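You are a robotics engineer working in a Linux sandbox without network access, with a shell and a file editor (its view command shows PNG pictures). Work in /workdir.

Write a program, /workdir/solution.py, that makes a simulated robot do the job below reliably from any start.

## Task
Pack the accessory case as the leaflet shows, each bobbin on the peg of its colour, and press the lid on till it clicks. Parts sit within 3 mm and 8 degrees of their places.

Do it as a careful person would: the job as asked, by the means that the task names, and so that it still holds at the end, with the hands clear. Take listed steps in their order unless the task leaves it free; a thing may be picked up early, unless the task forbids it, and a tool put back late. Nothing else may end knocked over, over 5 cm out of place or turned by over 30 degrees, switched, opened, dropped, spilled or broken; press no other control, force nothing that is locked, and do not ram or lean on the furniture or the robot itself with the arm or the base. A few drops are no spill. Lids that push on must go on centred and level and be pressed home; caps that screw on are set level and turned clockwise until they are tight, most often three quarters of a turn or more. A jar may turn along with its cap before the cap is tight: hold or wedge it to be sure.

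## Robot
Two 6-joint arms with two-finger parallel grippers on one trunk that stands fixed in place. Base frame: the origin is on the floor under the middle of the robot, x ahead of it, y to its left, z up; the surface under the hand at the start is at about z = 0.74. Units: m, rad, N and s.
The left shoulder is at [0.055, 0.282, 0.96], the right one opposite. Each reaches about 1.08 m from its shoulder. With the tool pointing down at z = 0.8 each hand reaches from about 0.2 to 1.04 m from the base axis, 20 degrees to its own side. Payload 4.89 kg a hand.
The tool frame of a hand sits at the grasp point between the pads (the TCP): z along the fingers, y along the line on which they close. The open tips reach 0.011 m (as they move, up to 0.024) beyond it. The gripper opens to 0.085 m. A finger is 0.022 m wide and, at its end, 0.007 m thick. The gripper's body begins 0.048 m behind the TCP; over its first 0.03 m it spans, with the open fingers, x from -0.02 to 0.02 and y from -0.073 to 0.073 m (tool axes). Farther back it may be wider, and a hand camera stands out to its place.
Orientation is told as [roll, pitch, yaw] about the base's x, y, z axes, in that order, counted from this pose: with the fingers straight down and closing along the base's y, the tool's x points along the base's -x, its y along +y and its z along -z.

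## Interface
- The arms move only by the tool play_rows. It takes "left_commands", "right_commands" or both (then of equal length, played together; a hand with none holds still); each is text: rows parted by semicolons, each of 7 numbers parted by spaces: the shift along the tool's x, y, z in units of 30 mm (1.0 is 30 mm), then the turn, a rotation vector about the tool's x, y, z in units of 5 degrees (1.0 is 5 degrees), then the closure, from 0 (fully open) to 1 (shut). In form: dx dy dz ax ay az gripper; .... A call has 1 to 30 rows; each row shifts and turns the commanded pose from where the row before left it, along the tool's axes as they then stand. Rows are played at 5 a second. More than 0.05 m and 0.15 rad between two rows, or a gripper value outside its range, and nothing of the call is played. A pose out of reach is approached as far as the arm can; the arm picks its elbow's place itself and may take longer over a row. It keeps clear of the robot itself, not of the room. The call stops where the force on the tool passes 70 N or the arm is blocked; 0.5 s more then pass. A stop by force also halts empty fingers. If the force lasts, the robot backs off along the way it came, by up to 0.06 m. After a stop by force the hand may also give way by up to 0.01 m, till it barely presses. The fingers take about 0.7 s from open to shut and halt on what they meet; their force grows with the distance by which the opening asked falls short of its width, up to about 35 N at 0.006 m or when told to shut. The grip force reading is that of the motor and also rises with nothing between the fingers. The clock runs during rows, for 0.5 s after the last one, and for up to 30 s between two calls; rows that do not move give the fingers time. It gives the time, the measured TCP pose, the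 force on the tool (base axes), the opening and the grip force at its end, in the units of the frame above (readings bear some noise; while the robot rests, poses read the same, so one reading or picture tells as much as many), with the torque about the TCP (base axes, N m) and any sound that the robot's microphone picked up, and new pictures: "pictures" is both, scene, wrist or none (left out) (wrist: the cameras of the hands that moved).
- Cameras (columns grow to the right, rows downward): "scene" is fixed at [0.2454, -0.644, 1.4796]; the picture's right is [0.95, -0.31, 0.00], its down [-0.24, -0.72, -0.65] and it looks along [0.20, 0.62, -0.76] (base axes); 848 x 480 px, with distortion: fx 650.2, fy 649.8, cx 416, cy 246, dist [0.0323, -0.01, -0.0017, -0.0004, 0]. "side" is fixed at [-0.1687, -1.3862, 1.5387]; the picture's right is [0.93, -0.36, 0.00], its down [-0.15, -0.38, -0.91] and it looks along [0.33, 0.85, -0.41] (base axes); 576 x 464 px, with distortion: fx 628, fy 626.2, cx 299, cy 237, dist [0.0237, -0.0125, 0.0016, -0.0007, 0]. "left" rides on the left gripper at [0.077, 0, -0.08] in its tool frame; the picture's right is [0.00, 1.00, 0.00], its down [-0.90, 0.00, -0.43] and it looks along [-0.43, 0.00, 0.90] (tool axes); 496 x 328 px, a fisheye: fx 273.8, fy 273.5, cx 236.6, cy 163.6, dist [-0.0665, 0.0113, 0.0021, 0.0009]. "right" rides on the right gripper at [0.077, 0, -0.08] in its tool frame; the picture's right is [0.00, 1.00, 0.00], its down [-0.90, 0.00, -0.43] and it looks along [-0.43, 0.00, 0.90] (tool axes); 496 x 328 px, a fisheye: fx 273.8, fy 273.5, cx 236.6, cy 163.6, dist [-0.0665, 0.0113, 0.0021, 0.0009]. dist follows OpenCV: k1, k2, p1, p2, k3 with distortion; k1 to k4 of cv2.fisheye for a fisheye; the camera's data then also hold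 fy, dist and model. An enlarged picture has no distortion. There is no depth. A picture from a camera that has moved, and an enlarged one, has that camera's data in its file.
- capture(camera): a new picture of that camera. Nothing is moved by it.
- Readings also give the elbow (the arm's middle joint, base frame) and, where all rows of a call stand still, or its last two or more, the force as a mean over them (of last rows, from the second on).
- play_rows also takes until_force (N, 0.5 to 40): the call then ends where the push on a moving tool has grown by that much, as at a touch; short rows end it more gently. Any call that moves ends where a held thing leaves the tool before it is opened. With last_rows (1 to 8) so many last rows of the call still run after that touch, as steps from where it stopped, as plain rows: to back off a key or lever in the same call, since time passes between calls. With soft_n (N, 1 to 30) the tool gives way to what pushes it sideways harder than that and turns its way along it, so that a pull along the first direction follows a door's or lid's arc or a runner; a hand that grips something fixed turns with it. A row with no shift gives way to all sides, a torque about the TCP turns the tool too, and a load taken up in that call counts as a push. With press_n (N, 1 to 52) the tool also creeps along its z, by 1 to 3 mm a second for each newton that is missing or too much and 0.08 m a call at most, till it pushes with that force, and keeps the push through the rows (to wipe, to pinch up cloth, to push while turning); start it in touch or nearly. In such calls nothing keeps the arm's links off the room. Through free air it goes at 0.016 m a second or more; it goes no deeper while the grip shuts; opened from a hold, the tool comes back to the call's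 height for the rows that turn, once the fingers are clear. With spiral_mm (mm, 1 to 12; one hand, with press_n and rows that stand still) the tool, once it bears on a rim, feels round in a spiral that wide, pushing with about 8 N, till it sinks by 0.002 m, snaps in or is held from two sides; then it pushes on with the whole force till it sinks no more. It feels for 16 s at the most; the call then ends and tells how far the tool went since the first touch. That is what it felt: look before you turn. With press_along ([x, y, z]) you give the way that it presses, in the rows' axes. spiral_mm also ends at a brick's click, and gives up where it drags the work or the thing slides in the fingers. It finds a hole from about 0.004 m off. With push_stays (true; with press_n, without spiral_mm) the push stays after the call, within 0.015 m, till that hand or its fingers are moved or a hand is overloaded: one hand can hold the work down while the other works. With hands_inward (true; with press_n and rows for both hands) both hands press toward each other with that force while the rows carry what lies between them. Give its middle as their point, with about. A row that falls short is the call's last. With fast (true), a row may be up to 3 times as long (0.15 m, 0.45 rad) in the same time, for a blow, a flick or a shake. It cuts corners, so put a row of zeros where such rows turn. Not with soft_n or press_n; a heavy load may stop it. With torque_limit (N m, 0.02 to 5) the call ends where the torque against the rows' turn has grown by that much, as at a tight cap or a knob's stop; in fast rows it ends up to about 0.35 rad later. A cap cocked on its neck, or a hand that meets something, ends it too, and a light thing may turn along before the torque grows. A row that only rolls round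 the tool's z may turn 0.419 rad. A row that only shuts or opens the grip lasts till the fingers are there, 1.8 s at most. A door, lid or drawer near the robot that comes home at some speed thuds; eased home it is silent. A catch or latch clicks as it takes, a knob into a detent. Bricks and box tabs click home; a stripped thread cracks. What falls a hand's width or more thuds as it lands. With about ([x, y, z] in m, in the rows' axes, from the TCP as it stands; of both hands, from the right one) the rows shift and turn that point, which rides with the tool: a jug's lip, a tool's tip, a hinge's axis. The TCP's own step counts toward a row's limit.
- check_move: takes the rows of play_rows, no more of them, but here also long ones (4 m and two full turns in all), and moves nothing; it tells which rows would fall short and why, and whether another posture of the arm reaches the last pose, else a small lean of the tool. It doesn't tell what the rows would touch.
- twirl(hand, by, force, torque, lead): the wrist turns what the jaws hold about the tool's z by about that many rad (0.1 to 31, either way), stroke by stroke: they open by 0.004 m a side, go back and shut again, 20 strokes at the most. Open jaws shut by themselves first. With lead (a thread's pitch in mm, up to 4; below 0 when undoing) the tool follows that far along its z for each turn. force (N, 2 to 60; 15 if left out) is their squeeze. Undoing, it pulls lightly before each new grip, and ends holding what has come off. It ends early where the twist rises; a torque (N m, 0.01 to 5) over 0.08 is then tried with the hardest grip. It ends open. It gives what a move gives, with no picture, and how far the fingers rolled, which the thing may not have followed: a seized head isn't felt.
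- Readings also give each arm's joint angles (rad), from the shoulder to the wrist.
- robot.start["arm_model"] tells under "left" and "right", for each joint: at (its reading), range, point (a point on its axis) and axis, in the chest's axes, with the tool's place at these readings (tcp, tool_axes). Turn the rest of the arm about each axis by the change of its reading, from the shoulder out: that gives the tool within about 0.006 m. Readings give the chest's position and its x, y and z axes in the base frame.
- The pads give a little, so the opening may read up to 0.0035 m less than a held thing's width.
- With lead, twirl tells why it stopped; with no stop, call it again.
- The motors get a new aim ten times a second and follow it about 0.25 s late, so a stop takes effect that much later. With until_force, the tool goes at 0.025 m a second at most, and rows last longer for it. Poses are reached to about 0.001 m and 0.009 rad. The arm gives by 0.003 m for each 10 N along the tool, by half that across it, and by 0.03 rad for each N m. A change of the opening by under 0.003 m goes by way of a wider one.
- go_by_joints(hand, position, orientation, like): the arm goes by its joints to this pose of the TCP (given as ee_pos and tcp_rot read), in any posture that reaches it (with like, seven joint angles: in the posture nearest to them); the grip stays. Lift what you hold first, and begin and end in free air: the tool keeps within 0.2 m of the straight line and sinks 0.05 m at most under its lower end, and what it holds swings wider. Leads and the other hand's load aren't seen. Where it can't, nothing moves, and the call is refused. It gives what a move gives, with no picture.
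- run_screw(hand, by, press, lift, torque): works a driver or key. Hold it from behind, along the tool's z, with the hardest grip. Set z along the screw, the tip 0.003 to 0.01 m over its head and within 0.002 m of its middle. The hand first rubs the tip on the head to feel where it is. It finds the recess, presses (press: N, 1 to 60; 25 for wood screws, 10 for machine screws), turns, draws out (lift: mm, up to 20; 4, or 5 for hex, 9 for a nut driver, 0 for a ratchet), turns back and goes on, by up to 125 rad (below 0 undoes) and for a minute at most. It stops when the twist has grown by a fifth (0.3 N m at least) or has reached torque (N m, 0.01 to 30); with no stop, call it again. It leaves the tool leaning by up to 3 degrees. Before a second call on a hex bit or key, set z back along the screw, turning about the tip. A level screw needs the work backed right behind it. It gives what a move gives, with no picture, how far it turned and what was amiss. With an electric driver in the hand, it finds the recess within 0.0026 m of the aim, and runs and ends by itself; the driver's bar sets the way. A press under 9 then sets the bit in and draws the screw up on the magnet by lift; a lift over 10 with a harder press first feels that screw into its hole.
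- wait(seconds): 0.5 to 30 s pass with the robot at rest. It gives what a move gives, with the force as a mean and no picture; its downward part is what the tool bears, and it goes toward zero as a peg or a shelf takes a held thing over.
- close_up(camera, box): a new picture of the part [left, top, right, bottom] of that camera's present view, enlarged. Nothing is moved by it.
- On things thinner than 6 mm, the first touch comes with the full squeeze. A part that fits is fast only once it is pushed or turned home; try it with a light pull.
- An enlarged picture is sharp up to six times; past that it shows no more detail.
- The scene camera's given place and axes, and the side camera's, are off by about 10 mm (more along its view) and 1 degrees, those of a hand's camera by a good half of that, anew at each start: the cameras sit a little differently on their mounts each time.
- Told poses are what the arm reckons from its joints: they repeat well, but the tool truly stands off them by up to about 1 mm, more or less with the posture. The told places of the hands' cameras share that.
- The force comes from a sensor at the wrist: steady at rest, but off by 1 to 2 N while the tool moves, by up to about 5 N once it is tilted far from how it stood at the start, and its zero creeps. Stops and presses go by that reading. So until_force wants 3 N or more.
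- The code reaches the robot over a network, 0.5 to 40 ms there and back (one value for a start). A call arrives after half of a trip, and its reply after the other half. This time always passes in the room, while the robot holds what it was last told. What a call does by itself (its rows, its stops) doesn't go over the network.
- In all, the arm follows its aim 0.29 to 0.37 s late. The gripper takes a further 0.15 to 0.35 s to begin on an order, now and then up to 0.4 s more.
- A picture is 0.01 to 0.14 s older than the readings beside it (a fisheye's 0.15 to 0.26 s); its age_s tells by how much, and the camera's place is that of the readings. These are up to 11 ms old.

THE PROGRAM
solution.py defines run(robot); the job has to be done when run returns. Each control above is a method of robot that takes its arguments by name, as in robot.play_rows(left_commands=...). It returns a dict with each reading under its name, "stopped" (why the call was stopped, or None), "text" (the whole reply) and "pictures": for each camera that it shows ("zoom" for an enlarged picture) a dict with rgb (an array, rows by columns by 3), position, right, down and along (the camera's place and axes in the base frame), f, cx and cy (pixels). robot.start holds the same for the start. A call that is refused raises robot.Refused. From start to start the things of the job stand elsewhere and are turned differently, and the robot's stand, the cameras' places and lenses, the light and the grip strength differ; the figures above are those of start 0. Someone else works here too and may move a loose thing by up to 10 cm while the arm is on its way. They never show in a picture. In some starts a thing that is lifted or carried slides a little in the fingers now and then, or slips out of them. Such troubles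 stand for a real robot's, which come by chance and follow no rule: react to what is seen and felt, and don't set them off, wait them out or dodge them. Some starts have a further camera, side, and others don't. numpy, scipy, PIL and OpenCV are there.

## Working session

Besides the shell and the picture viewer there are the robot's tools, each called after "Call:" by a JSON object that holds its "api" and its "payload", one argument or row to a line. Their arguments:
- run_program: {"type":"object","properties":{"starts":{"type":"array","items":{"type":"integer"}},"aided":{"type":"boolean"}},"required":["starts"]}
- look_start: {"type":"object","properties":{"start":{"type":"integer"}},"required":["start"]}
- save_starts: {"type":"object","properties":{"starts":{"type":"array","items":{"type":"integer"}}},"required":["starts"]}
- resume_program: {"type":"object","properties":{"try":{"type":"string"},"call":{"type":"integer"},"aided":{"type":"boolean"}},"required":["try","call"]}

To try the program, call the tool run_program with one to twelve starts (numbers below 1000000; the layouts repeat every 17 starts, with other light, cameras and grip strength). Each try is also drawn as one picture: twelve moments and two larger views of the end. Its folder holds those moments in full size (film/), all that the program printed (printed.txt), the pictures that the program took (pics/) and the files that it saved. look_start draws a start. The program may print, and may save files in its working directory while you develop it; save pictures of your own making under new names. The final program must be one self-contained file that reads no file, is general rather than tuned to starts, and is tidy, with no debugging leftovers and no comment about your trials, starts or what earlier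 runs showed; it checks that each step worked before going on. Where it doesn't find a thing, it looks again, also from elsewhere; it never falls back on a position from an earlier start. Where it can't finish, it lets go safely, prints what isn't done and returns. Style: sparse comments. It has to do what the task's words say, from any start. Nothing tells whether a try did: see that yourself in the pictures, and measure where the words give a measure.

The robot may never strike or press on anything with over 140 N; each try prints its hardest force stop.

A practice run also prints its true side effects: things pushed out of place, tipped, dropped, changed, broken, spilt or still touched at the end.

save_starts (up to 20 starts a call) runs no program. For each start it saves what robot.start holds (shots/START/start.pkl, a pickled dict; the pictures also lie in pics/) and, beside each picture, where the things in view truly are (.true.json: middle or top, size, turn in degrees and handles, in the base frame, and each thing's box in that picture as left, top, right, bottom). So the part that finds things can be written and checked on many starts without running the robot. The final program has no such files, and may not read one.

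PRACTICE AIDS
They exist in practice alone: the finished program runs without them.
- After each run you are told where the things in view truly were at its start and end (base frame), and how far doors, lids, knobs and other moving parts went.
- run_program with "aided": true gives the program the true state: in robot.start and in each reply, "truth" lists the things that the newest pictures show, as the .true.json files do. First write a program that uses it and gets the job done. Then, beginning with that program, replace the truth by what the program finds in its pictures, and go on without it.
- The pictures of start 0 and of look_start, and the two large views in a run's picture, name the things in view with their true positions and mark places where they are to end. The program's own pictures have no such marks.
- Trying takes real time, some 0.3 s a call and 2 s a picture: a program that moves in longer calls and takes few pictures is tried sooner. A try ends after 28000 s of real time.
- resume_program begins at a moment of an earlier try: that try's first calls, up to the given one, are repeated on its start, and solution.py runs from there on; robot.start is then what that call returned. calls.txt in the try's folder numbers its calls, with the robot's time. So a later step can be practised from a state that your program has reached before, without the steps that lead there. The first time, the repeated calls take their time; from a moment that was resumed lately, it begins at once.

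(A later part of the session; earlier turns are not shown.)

Call:
{"api": "run_program", "payload": {
  "starts": [51,53,56,58,60,66],
  "aided": true
}}

```text
start 51: the program ran to its end; ended at 876 s after 503 calls; force stops 0; side effects: none; picture: runs/014_start51/film.png
truly, at the start (base frame, m): plastic bobbin middle [0.34, 0.045, 0.767], turned -90.0 degrees; plastic bobbin middle [0.34, -0.015, 0.767], turned -90.0 degrees; plastic bobbin middle [0.34, 0.105, 0.767], turned -90.0 degrees; spool stopper middle [0.257, -0.079, 0.748], turned -125.0 degrees; copper thimble middle [0.331, -0.099, 0.763], turned -48.0 degrees; tape measure middle [0.286, 0.292, 0.761], turned 95.0 degrees; oil dropper middle [0.566, 0.341, 0.776], turned 41.0 degrees; needle tube middle [0.53, 0.255, 0.765], turned 150.0 degrees; buttonhole slide middle [0.463, 0.362, 0.748], turned 47.0 degrees; cleaning brush middle [0.259, 0.199, 0.754], turned -61.0 degrees; case lid middle [0.365, -0.268, 0.775], turned -15.0 degrees; accessory leaflet middle [0.709, 0.04, 0.873], turned -85.0 degrees; accessory case middle [0.47, 0.005, 0.767], turned -90.0 degrees; accessory board middle [0.425, 0.005, 0.753], turned -90.0 degrees
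truly, at the end (base frame, m): plastic bobbin middle [0.464, 0.089, 0.774], turned -100.0 degrees; plastic bobbin middle [0.464, 0.053, 0.774], turned 110.0 degrees; plastic bobbin middle [0.464, 0.017, 0.774], turned 169.0 degrees; spool stopper middle [0.514, 0.021, 0.776], turned -142.0 degrees; copper thimble middle [0.331, -0.099, 0.763], turned -48.0 degrees; tape measure middle [0.514, 0.077, 0.77], turned -160.0 degrees; oil dropper middle [0.516, -0.053, 0.772], turned 180.0 degrees; needle tube middle [0.484, 0.017, 0.776], turned -154.0 degrees; buttonhole slide middle [0.463, 0.362, 0.748], turned 47.0 degrees; cleaning brush middle [0.259, 0.199, 0.754], turned -61.0 degrees; case lid middle [0.365, -0.268, 0.775], turned -15.0 degrees
Not in place: needle tube, cleaning brush, buttonhole slide, copper thimble, case lid (the needle tube could not be put in its place)
t 876 cpu 100 dle tube:the needle tube is out of reach; dle tube:the needle tube is out of reach; dle tube:the needle tube is out of reach; dle tube:the needle tube is out of reach; dle tube:the needle tube is out of reach; dle tube:the needle tube is out of reach; dle tube:the needle tube is out of reach; dle tube:the needle tube is out of reach; dle tube:the needle tube is out of reach; dle tube:eedle tube co

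start 53: the program ran to its end; ended at 881 s after 410 calls; force stops 0; side effects: none; picture: runs/014_start53/film.png
truly, at the start (base frame, m): plastic bobbin middle [0.49, 0.095, 0.767], turned -90.0 degrees; plastic bobbin middle [0.49, 0.035, 0.767], turned -90.0 degrees; plastic bobbin middle [0.49, 0.155, 0.767], turned -90.0 degrees; spool stopper middle [0.436, -0.095, 0.761], turned 77.0 degrees; copper thimble middle [0.772, 0.061, 0.748], turned -94.0 degrees; tape measure middle [0.623, 0.344, 0.761], turned 136.0 degrees; oil dropper middle [0.59, 0.404, 0.776], turned 172.0 degrees; needle tube middle [0.68, 0.305, 0.765], turned 166.0 degrees; buttonhole slide middle [0.408, 0.11, 0.748], turned -95.0 degrees; cleaning brush middle [0.679, 0.215, 0.76], turned 143.0 degrees; case lid middle [0.59, -0.167, 0.777], turned 0.0 degrees; accessory case middle [0.62, 0.055, 0.767], turned -90.0 degrees; accessory board middle [0.575, 0.055, 0.753], turned -90.0 degrees; accessory leaflet middle [0.871, -0.022, 0.873], turned -96.0 degrees
truly, at the end (base frame, m): plastic bobbin middle [0.49, 0.095, 0.767], turned -90.0 degrees; plastic bobbin middle [0.49, 0.035, 0.767], turned -90.0 degrees; plastic bobbin middle [0.49, 0.155, 0.767], turned -90.0 degrees; spool stopper middle [0.637, 0.052, 0.776], turned 85.0 degrees; copper thimble middle [0.772, 0.061, 0.748], turned -94.0 degrees; tape measure middle [0.623, 0.344, 0.761], turned 136.0 degrees; oil dropper middle [0.665, -0.003, 0.772], turned -180.0 degrees; needle tube middle [0.68, 0.305, 0.765], turned 167.0 degrees; buttonhole slide middle [0.408, 0.11, 0.748], turned -95.0 degrees; cleaning brush middle [0.679, 0.215, 0.76], turned 143.0 degrees; case lid middle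 [0.59, -0.167, 0.777], turned 0.0 degrees
Not in place: spool stopper, tape measure, yellow bobbin, blue bobbin, red bobbin, needle tube, cleaning brush, buttonhole slide, copper thimble, case lid (the spool stopper was not found)
t 881 cpu 239  stopper:the spool stopper was not found

start 56: the program ran to its end; ended at 1413 s after 752 calls; force stops 0; side effects: none; picture: runs/014_start56/film.png
truly, at the start (base frame, m): plastic bobbin middle [0.54, -0.005, 0.767], turned -90.0 degrees; plastic bobbin middle [0.54, -0.065, 0.767], turned -90.0 degrees; plastic bobbin middle [0.54, 0.055, 0.767], turned -90.0 degrees; spool stopper middle [0.493, -0.125, 0.761], turned 18.0 degrees; copper thimble middle [0.451, 0.249, 0.75], turned 44.0 degrees; tape measure middle [0.645, 0.301, 0.748], turned 90.0 degrees; oil dropper middle [0.715, 0.284, 0.776], turned -167.0 degrees; needle tube middle [0.73, 0.205, 0.765], turned 121.0 degrees; buttonhole slide middle [0.554, 0.234, 0.761], turned 146.0 degrees; cleaning brush middle [0.518, 0.125, 0.76], turned 172.0 degrees; case lid middle [0.555, -0.284, 0.777], turned -175.0 degrees; accessory board middle [0.625, -0.045, 0.753], turned -90.0 degrees; accessory case middle [0.67, -0.045, 0.767], turned -90.0 degrees; accessory leaflet middle [0.936, -0.025, 0.873], turned -80.0 degrees
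truly, at the end (base frame, m): plastic bobbin middle [0.664, 0.039, 0.774], turned -71.0 degrees; plastic bobbin middle [0.664, 0.003, 0.774], turned 151.0 degrees; plastic bobbin middle [0.664, -0.033, 0.774], turned -85.0 degrees; spool stopper middle [0.714, -0.029, 0.776], turned -62.0 degrees; copper thimble middle [0.451, 0.249, 0.75], turned 44.0 degrees; tape measure middle [0.714, 0.027, 0.77], turned -20.0 degrees; oil dropper middle [0.716, -0.103, 0.772], turned -180.0 degrees; needle tube middle [0.664, -0.103, 0.77], turned 0.0 degrees; buttonhole slide middle [0.554, 0.234, 0.761], turned 146.0 degrees; cleaning brush middle [0.622, -0.107, 0.769], turned -90.0 degrees; case lid middle [0.555, -0.284, 0.777], turned -175.0 degrees
Not in place: buttonhole slide, copper thimble, case lid (the cleaning brush could not be put in its place)
t 1412 cpu 217 ng brush:ing brush is not in the fingers as meant; ng brush:ning brush could not be put in its place

start 58: the program ran to its end; ended at 1113 s after 641 calls; force stops 0; side effects: none; picture: runs/014_start58/film.png
truly, at the start (base frame, m): plastic bobbin middle [0.39, -0.055, 0.767], turned -90.0 degrees; plastic bobbin middle [0.39, -0.115, 0.767], turned -90.0 degrees; plastic bobbin middle [0.39, 0.005, 0.767], turned -90.0 degrees; spool stopper middle [0.297, -0.123, 0.748], turned -120.0 degrees; copper thimble middle [0.404, 0.178, 0.763], turned -140.0 degrees; tape measure middle [0.316, 0.055, 0.758], turned 93.0 degrees; oil dropper middle [0.478, 0.17, 0.789], turned 76.0 degrees; needle tube middle [0.58, 0.155, 0.765], turned 155.0 degrees; buttonhole slide middle [0.503, 0.125, 0.761], turned -5.0 degrees; cleaning brush middle [0.361, 0.243, 0.747],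 turned 36.0 degrees; case lid middle [0.464, -0.366, 0.777], turned 82.0 degrees; accessory case middle [0.52, -0.095, 0.767], turned -90.0 degrees; accessory board middle [0.475, -0.095, 0.753], turned -90.0 degrees; accessory leaflet middle [0.796, -0.091, 0.873], turned -84.0 degrees
truly, at the end (base frame, m): plastic bobbin middle [0.514, -0.011, 0.774], turned -72.0 degrees; plastic bobbin middle [0.514, -0.047, 0.774], turned -83.0 degrees; plastic bobbin middle [0.514, -0.083, 0.774], turned -92.0 degrees; spool stopper middle [0.564, -0.079, 0.776], turned 108.0 degrees; copper thimble middle [0.472, -0.011, 0.778], turned -115.0 degrees; tape measure middle [0.564, -0.023, 0.77], turned -180.0 degrees; oil dropper middle [0.565, -0.153, 0.772], turned -1.0 degrees; needle tube middle [0.514, -0.153, 0.77], turned 180.0 degrees; buttonhole slide middle [0.472, -0.071, 0.77], turned -90.0 degrees; cleaning brush middle [0.472, -0.157, 0.769], turned -91.0 degrees; case lid middle [0.52, -0.095, 0.786], turned -90.0 degrees
t 1113 cpu 96  measure:e measure is not in the fingers as meant

start 60: the program ran to its end; ended at 1007 s after 614 calls; force stops 0; side effects: none; picture: runs/014_start60/film.png
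truly, at the start (base frame, m): plastic bobbin middle [0.44, 0.145, 0.767], turned -90.0 degrees; plastic bobbin middle [0.44, 0.085, 0.767], turned -90.0 degrees; plastic bobbin middle [0.44, 0.205, 0.767], turned -90.0 degrees; spool stopper middle [0.4, 0.04, 0.761], turned -90.0 degrees; copper thimble middle [0.384, -0.05, 0.763], turned -88.0 degrees; tape measure middle [0.363, 0.348, 0.757], turned 88.0 degrees; oil dropper middle [0.715, 0.405, 0.776], turned -112.0 degrees; needle tube middle [0.63, 0.355, 0.765], turned 150.0 degrees; buttonhole slide middle [0.381, 0.157, 0.761], turned -177.0 degrees; cleaning brush middle [0.578, 0.381, 0.76], turned 108.0 degrees; case lid middle [0.522, -0.213, 0.776], turned -177.0 degrees; accessory case middle [0.57, 0.105, 0.767], turned -90.0 degrees; accessory board middle [0.525, 0.105, 0.753], turned -90.0 degrees; accessory leaflet middle [0.839, 0.118, 0.873], turned -101.0 degrees
truly, at the end (base frame, m): plastic bobbin middle [0.564, 0.189, 0.774], turned -52.0 degrees; plastic bobbin middle [0.564, 0.153, 0.774], turned -53.0 degrees; plastic bobbin middle [0.564, 0.117, 0.774], turned -94.0 degrees; spool stopper middle [0.614, 0.121, 0.776], turned -87.0 degrees; copper thimble middle [0.384, -0.05, 0.763], turned -88.0 degrees; tape measure middle [0.615, 0.177, 0.77], turned 83.0 degrees; oil dropper middle [0.614, 0.048, 0.772], turned 0.0 degrees; needle tube middle [0.564, 0.047, 0.77], turned -179.0 degrees; buttonhole slide middle [0.421, 0.171, 0.763], turned -145.0 degrees; cleaning brush middle [0.522, 0.043, 0.769], turned -90.0 degrees; case lid middle [0.522, -0.213, 0.776], turned -177.0 degrees
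Not in place: buttonhole slide, copper thimble, case lid (the buttonhole slide could not be put in its place)
t 1007 cpu 113 le slide:the buttonhole slide is out of reach; le slide:the buttonhole slide is out of reach; le slide:the buttonhole slide is out of reach; le slide:the buttonhole slide is out of reach; le slide:the buttonhole slide is out of reach; le slide:the buttonhole slide is out of reach; le slide:the buttonhole slide is out of reach; le slide:the buttonhole slide is out of reach; le slide:the buttonhole

start 66: the program ran to its end; ended at 1216 s after 695 calls; force stops 0; side effects: none; picture: runs/014_start66/film.png
truly, at the start (base frame, m): plastic bobbin middle [0.54, 0.045, 0.767], turned -90.0 degrees; plastic bobbin middle [0.54, -0.015, 0.767], turned -90.0 degrees; plastic bobbin middle [0.54, 0.105, 0.767], turned -90.0 degrees; spool stopper middle [0.467, 0.017, 0.757], turned 121.0 degrees; copper thimble middle [0.687, 0.357, 0.75], turned -150.0 degrees; tape measure middle [0.467, 0.297, 0.758], turned 102.0 degrees; oil dropper middle [0.477, 0.119, 0.789], turned -120.0 degrees; needle tube middle [0.73, 0.255, 0.765], turned 155.0 degrees; buttonhole slide middle [0.551, 0.186, 0.761], turned -118.0 degrees; cleaning brush middle [0.788, -0.011, 0.746], turned -98.0 degrees; case lid middle [0.644, -0.262, 0.777], turned 176.0 degrees; accessory board middle [0.625, 0.005, 0.753], turned -90.0 degrees; accessory case middle [0.67, 0.005, 0.767], turned -90.0 degrees
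truly, at the end (base frame, m): plastic bobbin middle [0.664, 0.089, 0.774], turned -75.0 degrees; plastic bobbin middle [0.664, 0.053, 0.774], turned -43.0 degrees; plastic bobbin middle [0.664, 0.017, 0.774], turned -3.0 degrees; spool stopper middle [0.714, 0.021, 0.776], turned -3.0 degrees; copper thimble middle [0.622, 0.089, 0.778], turned 75.0 degrees; tape measure middle [0.714, 0.077, 0.77], turned 153.0 degrees; oil dropper middle [0.714, -0.052, 0.772], turned 180.0 degrees; needle tube middle [0.663, -0.053, 0.77], turned 0.0 degrees; buttonhole slide middle [0.623, 0.029, 0.77], turned -90.0 degrees; cleaning brush middle [0.622, -0.057, 0.769], turned -90.0 degrees; case lid middle [0.67, 0.005, 0.786], turned -90.0 degrees
t 1216 cpu 92 case lid: case lid is not in the fingers as meant
```

```bash
cd /workdir; ls; wc -l src/*.py; cat build.py; cat src/a_geometry.py src/b_vision.py
```

```text
all_truth.txt
build.py
dev
lm.py
mont.py
pics
runs
shots
solution.py
src
start0
view
  181 src/a_geometry.py
  239 src/b_vision.py
  241 src/c_things.py
  322 src/d_room.py
  276 src/e_arm.py
   98 src/f_plan.py
  354 src/g_job.py
 1711 total
import sys,glob
src='\n\n'.join(open(f).read().rstrip('\n')+'\n' for f in sorted(glob.glob('/workdir/src/*.py')))
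for extra in sys.argv[1:]:
    src+='\n\n'+open(f'/workdir/dev/{extra}.py').read()
open('/workdir/solution.py','w').write(src)
print(len(src.splitlines()),'lines')
"""Packs the sewing accessory case in the leaflet's order and presses its lid on.

Every thing has a small model of convex solids that is fitted to enlarged pictures from the
hand cameras. Poses are 4 x 4 matrices in the frame of the case as first seen, whose z = 0 is the
top of its insert. Models and finger openings are written in mm, all else is in m.
"""
import contextlib
import copy
import itertools
from collections import namedtuple
from functools import cache, cached_property

import cv2
import numpy as np
from scipy.optimize import least_squares
from scipy.spatial import ConvexHull
from scipy.spatial.transform import Rotation

MM = 0.001
DEG = np.pi / 180
X, Y, Z = np.eye(3)
norm, inv = np.linalg.norm, np.linalg.inv


class Setback(Exception):
    """A step did not work and may be tried again."""


# ---------------------------------------------------------------- poses and shapes

def pose(at=(0, 0, 0), turn=(0, 0, 0)):
    T = np.eye(4)
    T[:3, :3] = turn if np.ndim(turn) == 2 else Rotation.from_rotvec(turn).as_matrix()
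    T[:3, 3] = at
    return T


def spin(axis, by):
    return pose(turn=axis * by)


def carry(T, points):
    return points @ T[:3, :3].T + T[:3, 3]


def rotvec(R):
    return Rotation.from_matrix(R[:3, :3]).as_rotvec()


def unit(v):
    return v / np.maximum(norm(v, axis=-1, keepdims=True), 1e-12)


def difference(A, B):
    """Shift and turn that take pose B to pose A."""
    return np.r_[A[:3, 3] - B[:3, 3], rotvec(A[:3, :3] @ B[:3, :3].T)]


def is_near(A, B, shift, turn):
    step = difference(A, B)
    return norm(step[:3]) < shift and norm(step[3:]) < turn


def nudged(T, step):
    return pose(T[:3, 3] + step[:3], Rotation.from_rotvec(step[3:]).as_matrix() @ T[:3, :3])


def swing(a, b):
    """The smallest turn from direction a to direction b."""
    axis = np.cross(a, b)
    square = np.cross(a, X if abs(a[0]) < 0.9 else Y)
    return spin(unit(axis if norm(axis) > 1e-9 else square), np.arctan2(norm(axis), a @ b))


def angle(a, b):
    return np.arccos(np.clip(a @ b, -1, 1))


def raised(T, height):
    return pose(Z * height) @ T


def flattened(T):
    return pose((*T[:2, 3], 0), Z * np.arctan2(T[1, 0], T[0, 0]))


def thinned(points, cell):
    return points[np.unique(np.floor(points / cell), axis=0, return_index=True)[1]]


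def ring(radius, z, x=0, y=0, n=32):
    a = np.arange(n) * 2 * np.pi / n
    return np.c_[x + radius * np.cos(a), y + radius * np.sin(a), np.full(n, z)]


def lathe(*profile, x=0, y=0, n=32):
    return np.vstack([ring(r, z, x, y, n) for r, z in profile])


def block(xs, ys, zs, rounding=0):
    corners = np.array(list(itertools.product(xs, ys, zs)), float)
    if not rounding:
        return corners
    outward = np.sign(corners - corners.mean(0)) * rounding
    ways = unit(np.array([way for way in itertools.product((0, 1, 2), repeat=3) if 2 in way], float))
    return np.vstack([corners + outward * (way - 1) for way in ways])


def pocket(x, *widths, z=-1.2):
    """Outline along y, from (y, half width) in rising y; counter-clockwise like a ring."""
    return np.array([(x + w, y, z) for y, w in widths] + [(x - w, y, z) for y, w in widths[::-1]])


def chamfer(outline):
    """The upper edge of the bevel that rises from a sunken outline."""
    after = unit(np.cross(np.roll(outline, -1, 0) - outline, Z))
    before = np.roll(after, 1, 0)
    return outline - outline[:, 2:] * ((before + after) / (1 + (before * after).sum(1, keepdims=True)) + Z)


class Shape:
    """Convex solids (corners, colour) and flat marks (outline, dark inside or not), in mm.

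    The marks can be made out where a pixel is narrower than grain.
    """

    def __init__(self, *solids, marks=(), grain=np.inf, step=1.5):
        self.solids, self.grain, self.planes, edges, spots = solids, grain * MM, [], [], []
        self.colours = [colour for _, colour in solids]
        rng = np.random.default_rng(0)
        for index, (corners, _) in enumerate(solids):
            hull = ConvexHull(corners)
            normals = hull.equations[:, :3]
            self.planes.append(np.unique(hull.equations.round(6), axis=0) * [1, 1, 1, MM])
            for i, (face, others) in enumerate(zip(hull.simplices, hull.neighbors)):
                for k, j in enumerate(others):
                    if j > i and normals[i] @ normals[j] < 0.9999:
                        edges += self.sample(*corners[np.delete(face, k)], normals[i], normals[j],
                                             index, 0, step)
                a, b, c = corners[face]
                count = int(norm(np.cross(b - a, c - a)) / 2 / (1.6 * step) ** 2 + rng.random())
                spots += [[*p * MM, *normals[i], index]
                          for p in rng.dirichlet([1.5] * 3, count) @ corners[face]]
        for outline, dark_inside in marks:
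            for a, b in zip(outline, np.roll(outline, -1, 0)):
                if norm(b - a) > 1:
                    edges += self.sample(a, b, Z, Z, -1, 1 if dark_inside else -1, step)
        self.edges, self.spots = np.array(edges), np.array(spots).reshape(-1, 7)
        self.corners = np.vstack([s[0] for s in solids] + [m[0] for m in marks]) * MM
        self.middle = (self.corners.min(0) + self.corners.max(0)) / 2
        self.radius = norm(self.corners - self.middle, axis=1).max()
        self.skin = np.vstack([self.edges[:, :3], self.spots[:, :3]])

    @cached_property
    def centroid(self):
        solids = [corners * MM for corners, _ in self.solids]
        return np.average([s.mean(0) for s in solids], 0, [ConvexHull(s).volume for s in solids])

    @staticmethod
    def sample(a, b, n1, n2, solid, sense, step):
        count = max(1, round(norm(b - a) / step))
        return [[*(a + (b - a) * (i + 0.5) / count) * MM, *unit(b - a), *n1, *n2, solid, sense]
                for i in range(count)]

    def hides(self, points, eye):
        hidden = np.zeros(len(points), bool)
        near = norm(np.cross(unit(points - eye), self.middle - eye), axis=1) < self.radius
        for planes in self.planes if near.any() else ():
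            here = points[near] @ planes[:, :3].T + planes[:, 3]
            there = planes[:, :3] @ eye + planes[:, 3]
            cut = here / (here - there + 1e-15)
            enter = np.where(here > 0, np.where(there > 0, 2, cut), 0).max(1)
            leave = np.where((here <= 0) & (there > 0), cut, 1).min(1)
            hidden[near] |= enter < leave
        return hidden

    def distance(self, points):
        """A lower bound of each point's distance from the solids, below 0 inside."""
        return np.min([(points @ p[:, :3].T + p[:, 3]).max(1) for p in self.planes], axis=0)


# ---------------------------------------------------------------- pictures and model fitting

# Hue from, hue to, least saturation, after white balance.
HUES = {'red': (345, 373, 0.22), 'orange': (14, 28, 0.36), 'wood': (27, 39, 0.2),
        'yellow': (38.5, 66, 0.28), 'green': (105, 158, 0.25), 'teal': (163, 200, 0.2),
        'blue': (205, 240, 0.22), 'purple': (248, 325, 0.18)}


def ramp(value, low, high):
    return np.clip((value - low) / (high - low), 0, 1)


class View:
    """An enlarged picture with the place of its camera."""

    def __init__(self, picture, camera, balance, blockers=()):
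        self.picture, self.rgb, self.camera, self.blockers = picture, picture['rgb'], camera, blockers
        self.f, self.centre = picture['f'], np.array([picture['cx'], picture['cy']])
        self.size = np.array(self.rgb.shape[1::-1])
        self.eye, self.balance, self.masks = camera[:3, 3], balance, {}

    @cached_property
    def smooth(self):
        return cv2.GaussianBlur((self.rgb * self.balance / 255).astype('f4'), (0, 0), 0.8)

    @cached_property
    def hsv(self):
        return cv2.cvtColor(self.smooth, cv2.COLOR_RGB2HSV)

    @cached_property
    def tones(self):
        """Brightness and two colour differences, damped in bright areas."""
        mix = np.array([[0.4, 0.4, 0.4], [0.9, -0.9, 0], [0.45, 0.45, -0.9]], 'f4')
        return np.log(self.smooth + 0.25) @ mix.T

    def moved(self, change):
        """The same picture as if taken from elsewhere."""
        return View(self.picture, change @ self.camera, self.balance,
                    [(shape, change @ place) for shape, place in self.blockers])

    def mask(self, colour):
        """How well each pixel fits the colour, from 0 to 1."""
        if colour not in self.masks:
            hue, saturation, value = np.moveaxis(self.hsv, 2, 0)
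            if colour in HUES:
                low, high, least = HUES[colour]
                off = np.abs((hue - (low + high) / 2 + 180) % 360 - 180) - (high - low) / 2
                fit = (ramp(off, 2, -2) * ramp(saturation, least - 0.07, least + 0.07)
                       * ramp(value, 0.06, 0.12))
            elif colour == 'white':
                fit = ramp(saturation, 0.3, 0.2) * ramp(value, 0.15, 0.3)
            else:
                fit = ramp(value / np.percentile(value, 70), 0.8, 0.55)
            self.masks[colour] = fit.astype('f4')
        return self.masks[colour]

    def project(self, points):
        local = (points - self.eye) @ self.camera[:3, :3]
        return self.centre + self.f * local[..., :2] / np.maximum(local[..., 2:], 1e-4)

    def on_level(self, pixels, z):
        rays = np.insert((pixels - self.centre) / self.f, 2, 1, axis=-1) @ self.camera[:3, :3].T
        return self.eye + rays * (z - self.eye[2]) / np.minimum(rays[..., 2:], -1e-3)

    def pixel_size(self, point):
        return max((point - self.eye) @ self.camera[:3, 2], 0.01) / self.f

    def within(self, points, margin=3):
        pixels = self.project(points)
        return ((pixels > margin) & (pixels < self.size - 1 - margin)).all(-1)

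    def shows(self, points, others=()):
        seen = self.within(points)
        for other, place in [*self.blockers, *others]:
            if seen.any():
                back = inv(place)
                seen[seen] = ~other.hides(carry(back, points[seen]), carry(back, self.eye))
        return seen

    def sees(self, shape, T, points, others):
        """Which of the shape's own points are in plain view."""
        return self.shows(carry(T, points), others) & ~shape.hides(points, carry(inv(T), self.eye))

    @cached_property
    def plan(self):
        """A grid on the level of the board, 2 mm a cell: its points, pixels and what is in view."""
        x, y = (np.indices((261, 261)) - 130) * 2 * MM
        points = self.on_level(self.size / 2, BOARD * MM) + np.dstack([x, y, 0 * x])
        beyond = (points + 0.1 * (points - self.eye)).reshape(-1, 3)
        return points, self.project(points), self.shows(beyond).reshape(x.shape)

    def patch(self, point, half):
        """The picture turned to face a point, where a pixel is then 1 mm wide."""
        ray, size = point - self.eye, 2 * half + 1
        camera = pose(self.eye, (swing(self.camera[:3, 2], unit(ray)) @ self.camera)[:3, :3])
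        steps = ((np.arange(3 * size) - 1) / 3 - half) * MM
        grid = np.dstack([*np.meshgrid(steps, steps), np.full((3 * size, 3 * size), norm(ray))])
        rgb = cv2.resize(read(self.rgb, self.project(carry(camera, grid))), (size, size),
                         interpolation=cv2.INTER_AREA)
        return View(dict(rgb=rgb, f=norm(ray) / MM, cx=half, cy=half), camera, self.balance)


def read(image, pixels):
    pixels = pixels.astype('f4')
    return cv2.remap(image, pixels[..., 0], pixels[..., 1], cv2.INTER_LINEAR,
                     borderMode=cv2.BORDER_REPLICATE)


def visible_edges(view, shape, T, others, most):
    """Outline, crease and mark samples in view, and which of them are outline."""
    edges = shape.edges
    toward = unit(carry(inv(T), view.eye) - edges[:, :3])
    facing1, facing2 = (toward * edges[:, 6:9]).sum(1), (toward * edges[:, 9:12]).sum(1)
    outline = facing1 * facing2 < 0
    sharp = (edges[:, 6:9] * edges[:, 9:12]).sum(1) < 0.8
    sharp |= (edges[:, 13] != 0) & (view.pixel_size(T[:3, 3]) < shape.grain)
    chosen = np.flatnonzero(outline | (sharp & (np.minimum(facing1, facing2) > 0.1)))
    chosen = chosen[view.within(carry(T, edges[chosen, :3]))]
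    chosen = chosen[np.linspace(0, len(chosen) - 1, min(len(chosen), most)).astype(int)]
    edges, outline = edges[chosen], outline[chosen]
    lifted = edges[:, :3] + 0.03 * MM * unit(edges[:, 6:9] + edges[:, 9:12])
    seen = view.sees(shape, T, lifted, others)
    return edges[seen], outline[seen]


def visible_spots(view, shape, T, others, most):
    toward = unit(carry(inv(T), view.eye) - shape.spots[:, :3])
    spots = shape.spots[(toward * shape.spots[:, 3:6]).sum(1) > 0.3]
    spots = spots[::max(1, len(spots) // most)]
    return spots[view.sees(shape, T, spots[:, :3] + 0.03 * MM * spots[:, 3:6], others)]


def match_edges(view, shape, T, edges, outline, reach):
    """Seeks each edge sample across its line: offsets (m), strengths and 3D search directions."""
    points = carry(T, edges[:, :3])
    tangent = edges[:, 3:6] @ T[:3, :3].T
    outward = np.where(edges[:, 13:] != 0, np.cross(edges[:, 3:6], Z) * edges[:, 13:],
                       edges[:, 6:9] + edges[:, 9:12]) @ T[:3, :3].T
    across = unit(np.cross(tangent, points - view.eye))
    across *= np.where((across * outward).sum(1) < 0, -1, 1)[:, None]
    pixels = view.project(points)
    along = unit(view.project(points + 0.1 * MM * tangent) - pixels)
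    normal = along[:, ::-1] * [1, -1]
    rate = ((view.project(points + 0.1 * MM * across) - pixels) * normal).sum(1) / (0.1 * MM)
    normal *= np.sign(rate)[:, None]
    span = max(reach / view.pixel_size(points.mean(0)), 2.5)
    stride = max(1, span / 20)
    steps = np.arange(-int(span / stride) - 2, int(span / stride) + 3) * stride
    line = pixels[:, None] + steps[:, None] * normal[:, None]
    rise = sum(read(view.tones, line + k * along[:, None]) for k in (-1.5, 0, 1.5)) / 3
    rise = rise[:, 2:] - rise[:, :-2]
    sideways = read(view.tones, line + along[:, None]) - read(view.tones, line - along[:, None])
    strength = np.maximum(norm(rise, axis=2) - 0.7 * norm(sideways[:, 1:-1], axis=2), 0)
    strength[(edges[:, 13:] != 0) & (rise[..., 0] < 0)] = 0
    merit = np.sqrt(strength) * np.exp(-0.5 * (steps[1:-1] / span) ** 2)
    for index, colour in enumerate(shape.colours):
        rows = outline & (edges[:, 12] == index)
        if colour and rows.any():
            mask, gap = view.mask(colour), (1.5 + stride) * normal[rows, None]
            inside, outside = (read(mask, line[rows, 1:-1] + k * gap) for k in (-1, 1))
            merit[rows] *= 0.3 + inside * (1 - 0.7 * outside)
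    peak = (strength[:, 1:-1] >= strength[:, 2:]) & (strength[:, 1:-1] >= strength[:, :-2])
    best = (merit[:, 1:-1] * peak).argmax(1)
    rows = np.arange(len(best))
    a, b, c = (strength[rows, best + k] for k in range(3))
    offset = steps[best + 2] + stride * np.clip(0.5 * (a - c) / np.minimum(a - 2 * b + c, -1e-6), -1, 1)
    return offset / np.abs(rate), b * peak[rows, best], across, points


def belief(T, shift, turn):
    """A prior for Fit: a pose, and how far it may be off along and about each axis."""
    return T, np.diag(np.r_[np.broadcast_to(shift, 3), np.broadcast_to(turn, 3)] ** -2.0)


class Fit:
    """A shape's pose, refined on the edges in the views. Each view may be off by a little."""

    def __init__(self, views, shape, T, reaches, others=(), prior=None, most=200):
        self.views, self.shape, self.others, self.T = views, shape, others, T
        self.shifts = np.zeros((len(views), 3))
        self.information = np.zeros((6, 6))
        for reach in reaches:
            self.improve(reach * MM, prior, most)

    def as_seen(self):
        return [(view, pose(shift) @ self.T) for view, shift in zip(self.views, self.shifts)]

    def improve(self, reach, prior, most):
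        size, found = 6 + self.shifts.size, []
        for i, (view, T) in enumerate(self.as_seen()):
            edges, outline = visible_edges(view, self.shape, T, self.others, most)
            if len(edges) >= 4:
                offset, strength, across, points = match_edges(view, self.shape, T, edges, outline, reach)
                J = np.zeros((len(edges), size))
                J[:, :6] = np.c_[across, np.cross(points - T[:3, 3], across)]
                J[:, 6 + 3 * i:9 + 3 * i] = across
                scale = max(0.15 * reach, 0.6 * view.pixel_size(points.mean(0)))
                found.append((J, offset, ramp(strength, 0.015, 0.08), np.full(len(edges), scale)))
        if not found:
            return
        J, offset, weight, scale = map(np.concatenate, zip(*found))
        play = 0.5 * MM if len(self.views) > 1 else 0.001 * MM
        hold = np.diag([0.01 ** -2] * 3 + [0.3 ** -2] * 3 + [play ** -2] * self.shifts.size)
        pull = np.r_[np.zeros(6), -self.shifts.ravel() / play ** 2]
        if prior is not None:
            hold[:6, :6] += prior[1]
            pull[:6] = prior[1] @ difference(prior[0], self.T)
        step = np.zeros(size)
        for widen in (4, 2, 1, 1):
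            trust = weight / (1 + ((offset - J @ step) / (widen * scale)) ** 2) / (3 * scale) ** 2
            information = (J.T * trust) @ J
            step = np.linalg.solve(information + hold, (J.T * trust) @ offset + pull)
        self.T, self.information = nudged(self.T, step[:6]), information[:6, :6]
        self.shifts += step[6:].reshape(-1, 3)

    @cached_property
    def edge_score(self):
        """From 0 to 1: how well the views bear out the shape's edges."""
        hits = []
        for view, T in self.as_seen():
            edges, outline = visible_edges(view, self.shape, T, self.others, 300)
            if len(edges) >= 12:
                near = max(0.3 * MM, 0.9 * view.pixel_size(carry(T, self.shape.middle)))
                offset, strength, _, _ = match_edges(view, self.shape, T, edges, outline, 2 * near)
                hits.extend(ramp(strength, 0.015, 0.05) * ramp(np.abs(offset), 1.6 * near, 0.6 * near))
        return float(np.mean(hits)) if hits else 0.0

    @cached_property
    def score(self):
        """The edge score, less by how badly the views show the shape's colours."""
        shades = {}
        for view, T in self.as_seen() if any(self.shape.colours) else ():
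            spots = visible_spots(view, self.shape, T, self.others, 200)
            for index, colour in enumerate(self.shape.colours):
                pixels = view.project(carry(T, spots[spots[:, 6] == index, :3]))
                if colour and len(pixels):
                    shades.setdefault(colour, []).extend(read(view.mask(colour), pixels[None])[0])
        means = [np.mean(values) for values in shades.values() if len(values) > 5]
        return self.edge_score * float(np.sqrt(min(means, default=1)))
```

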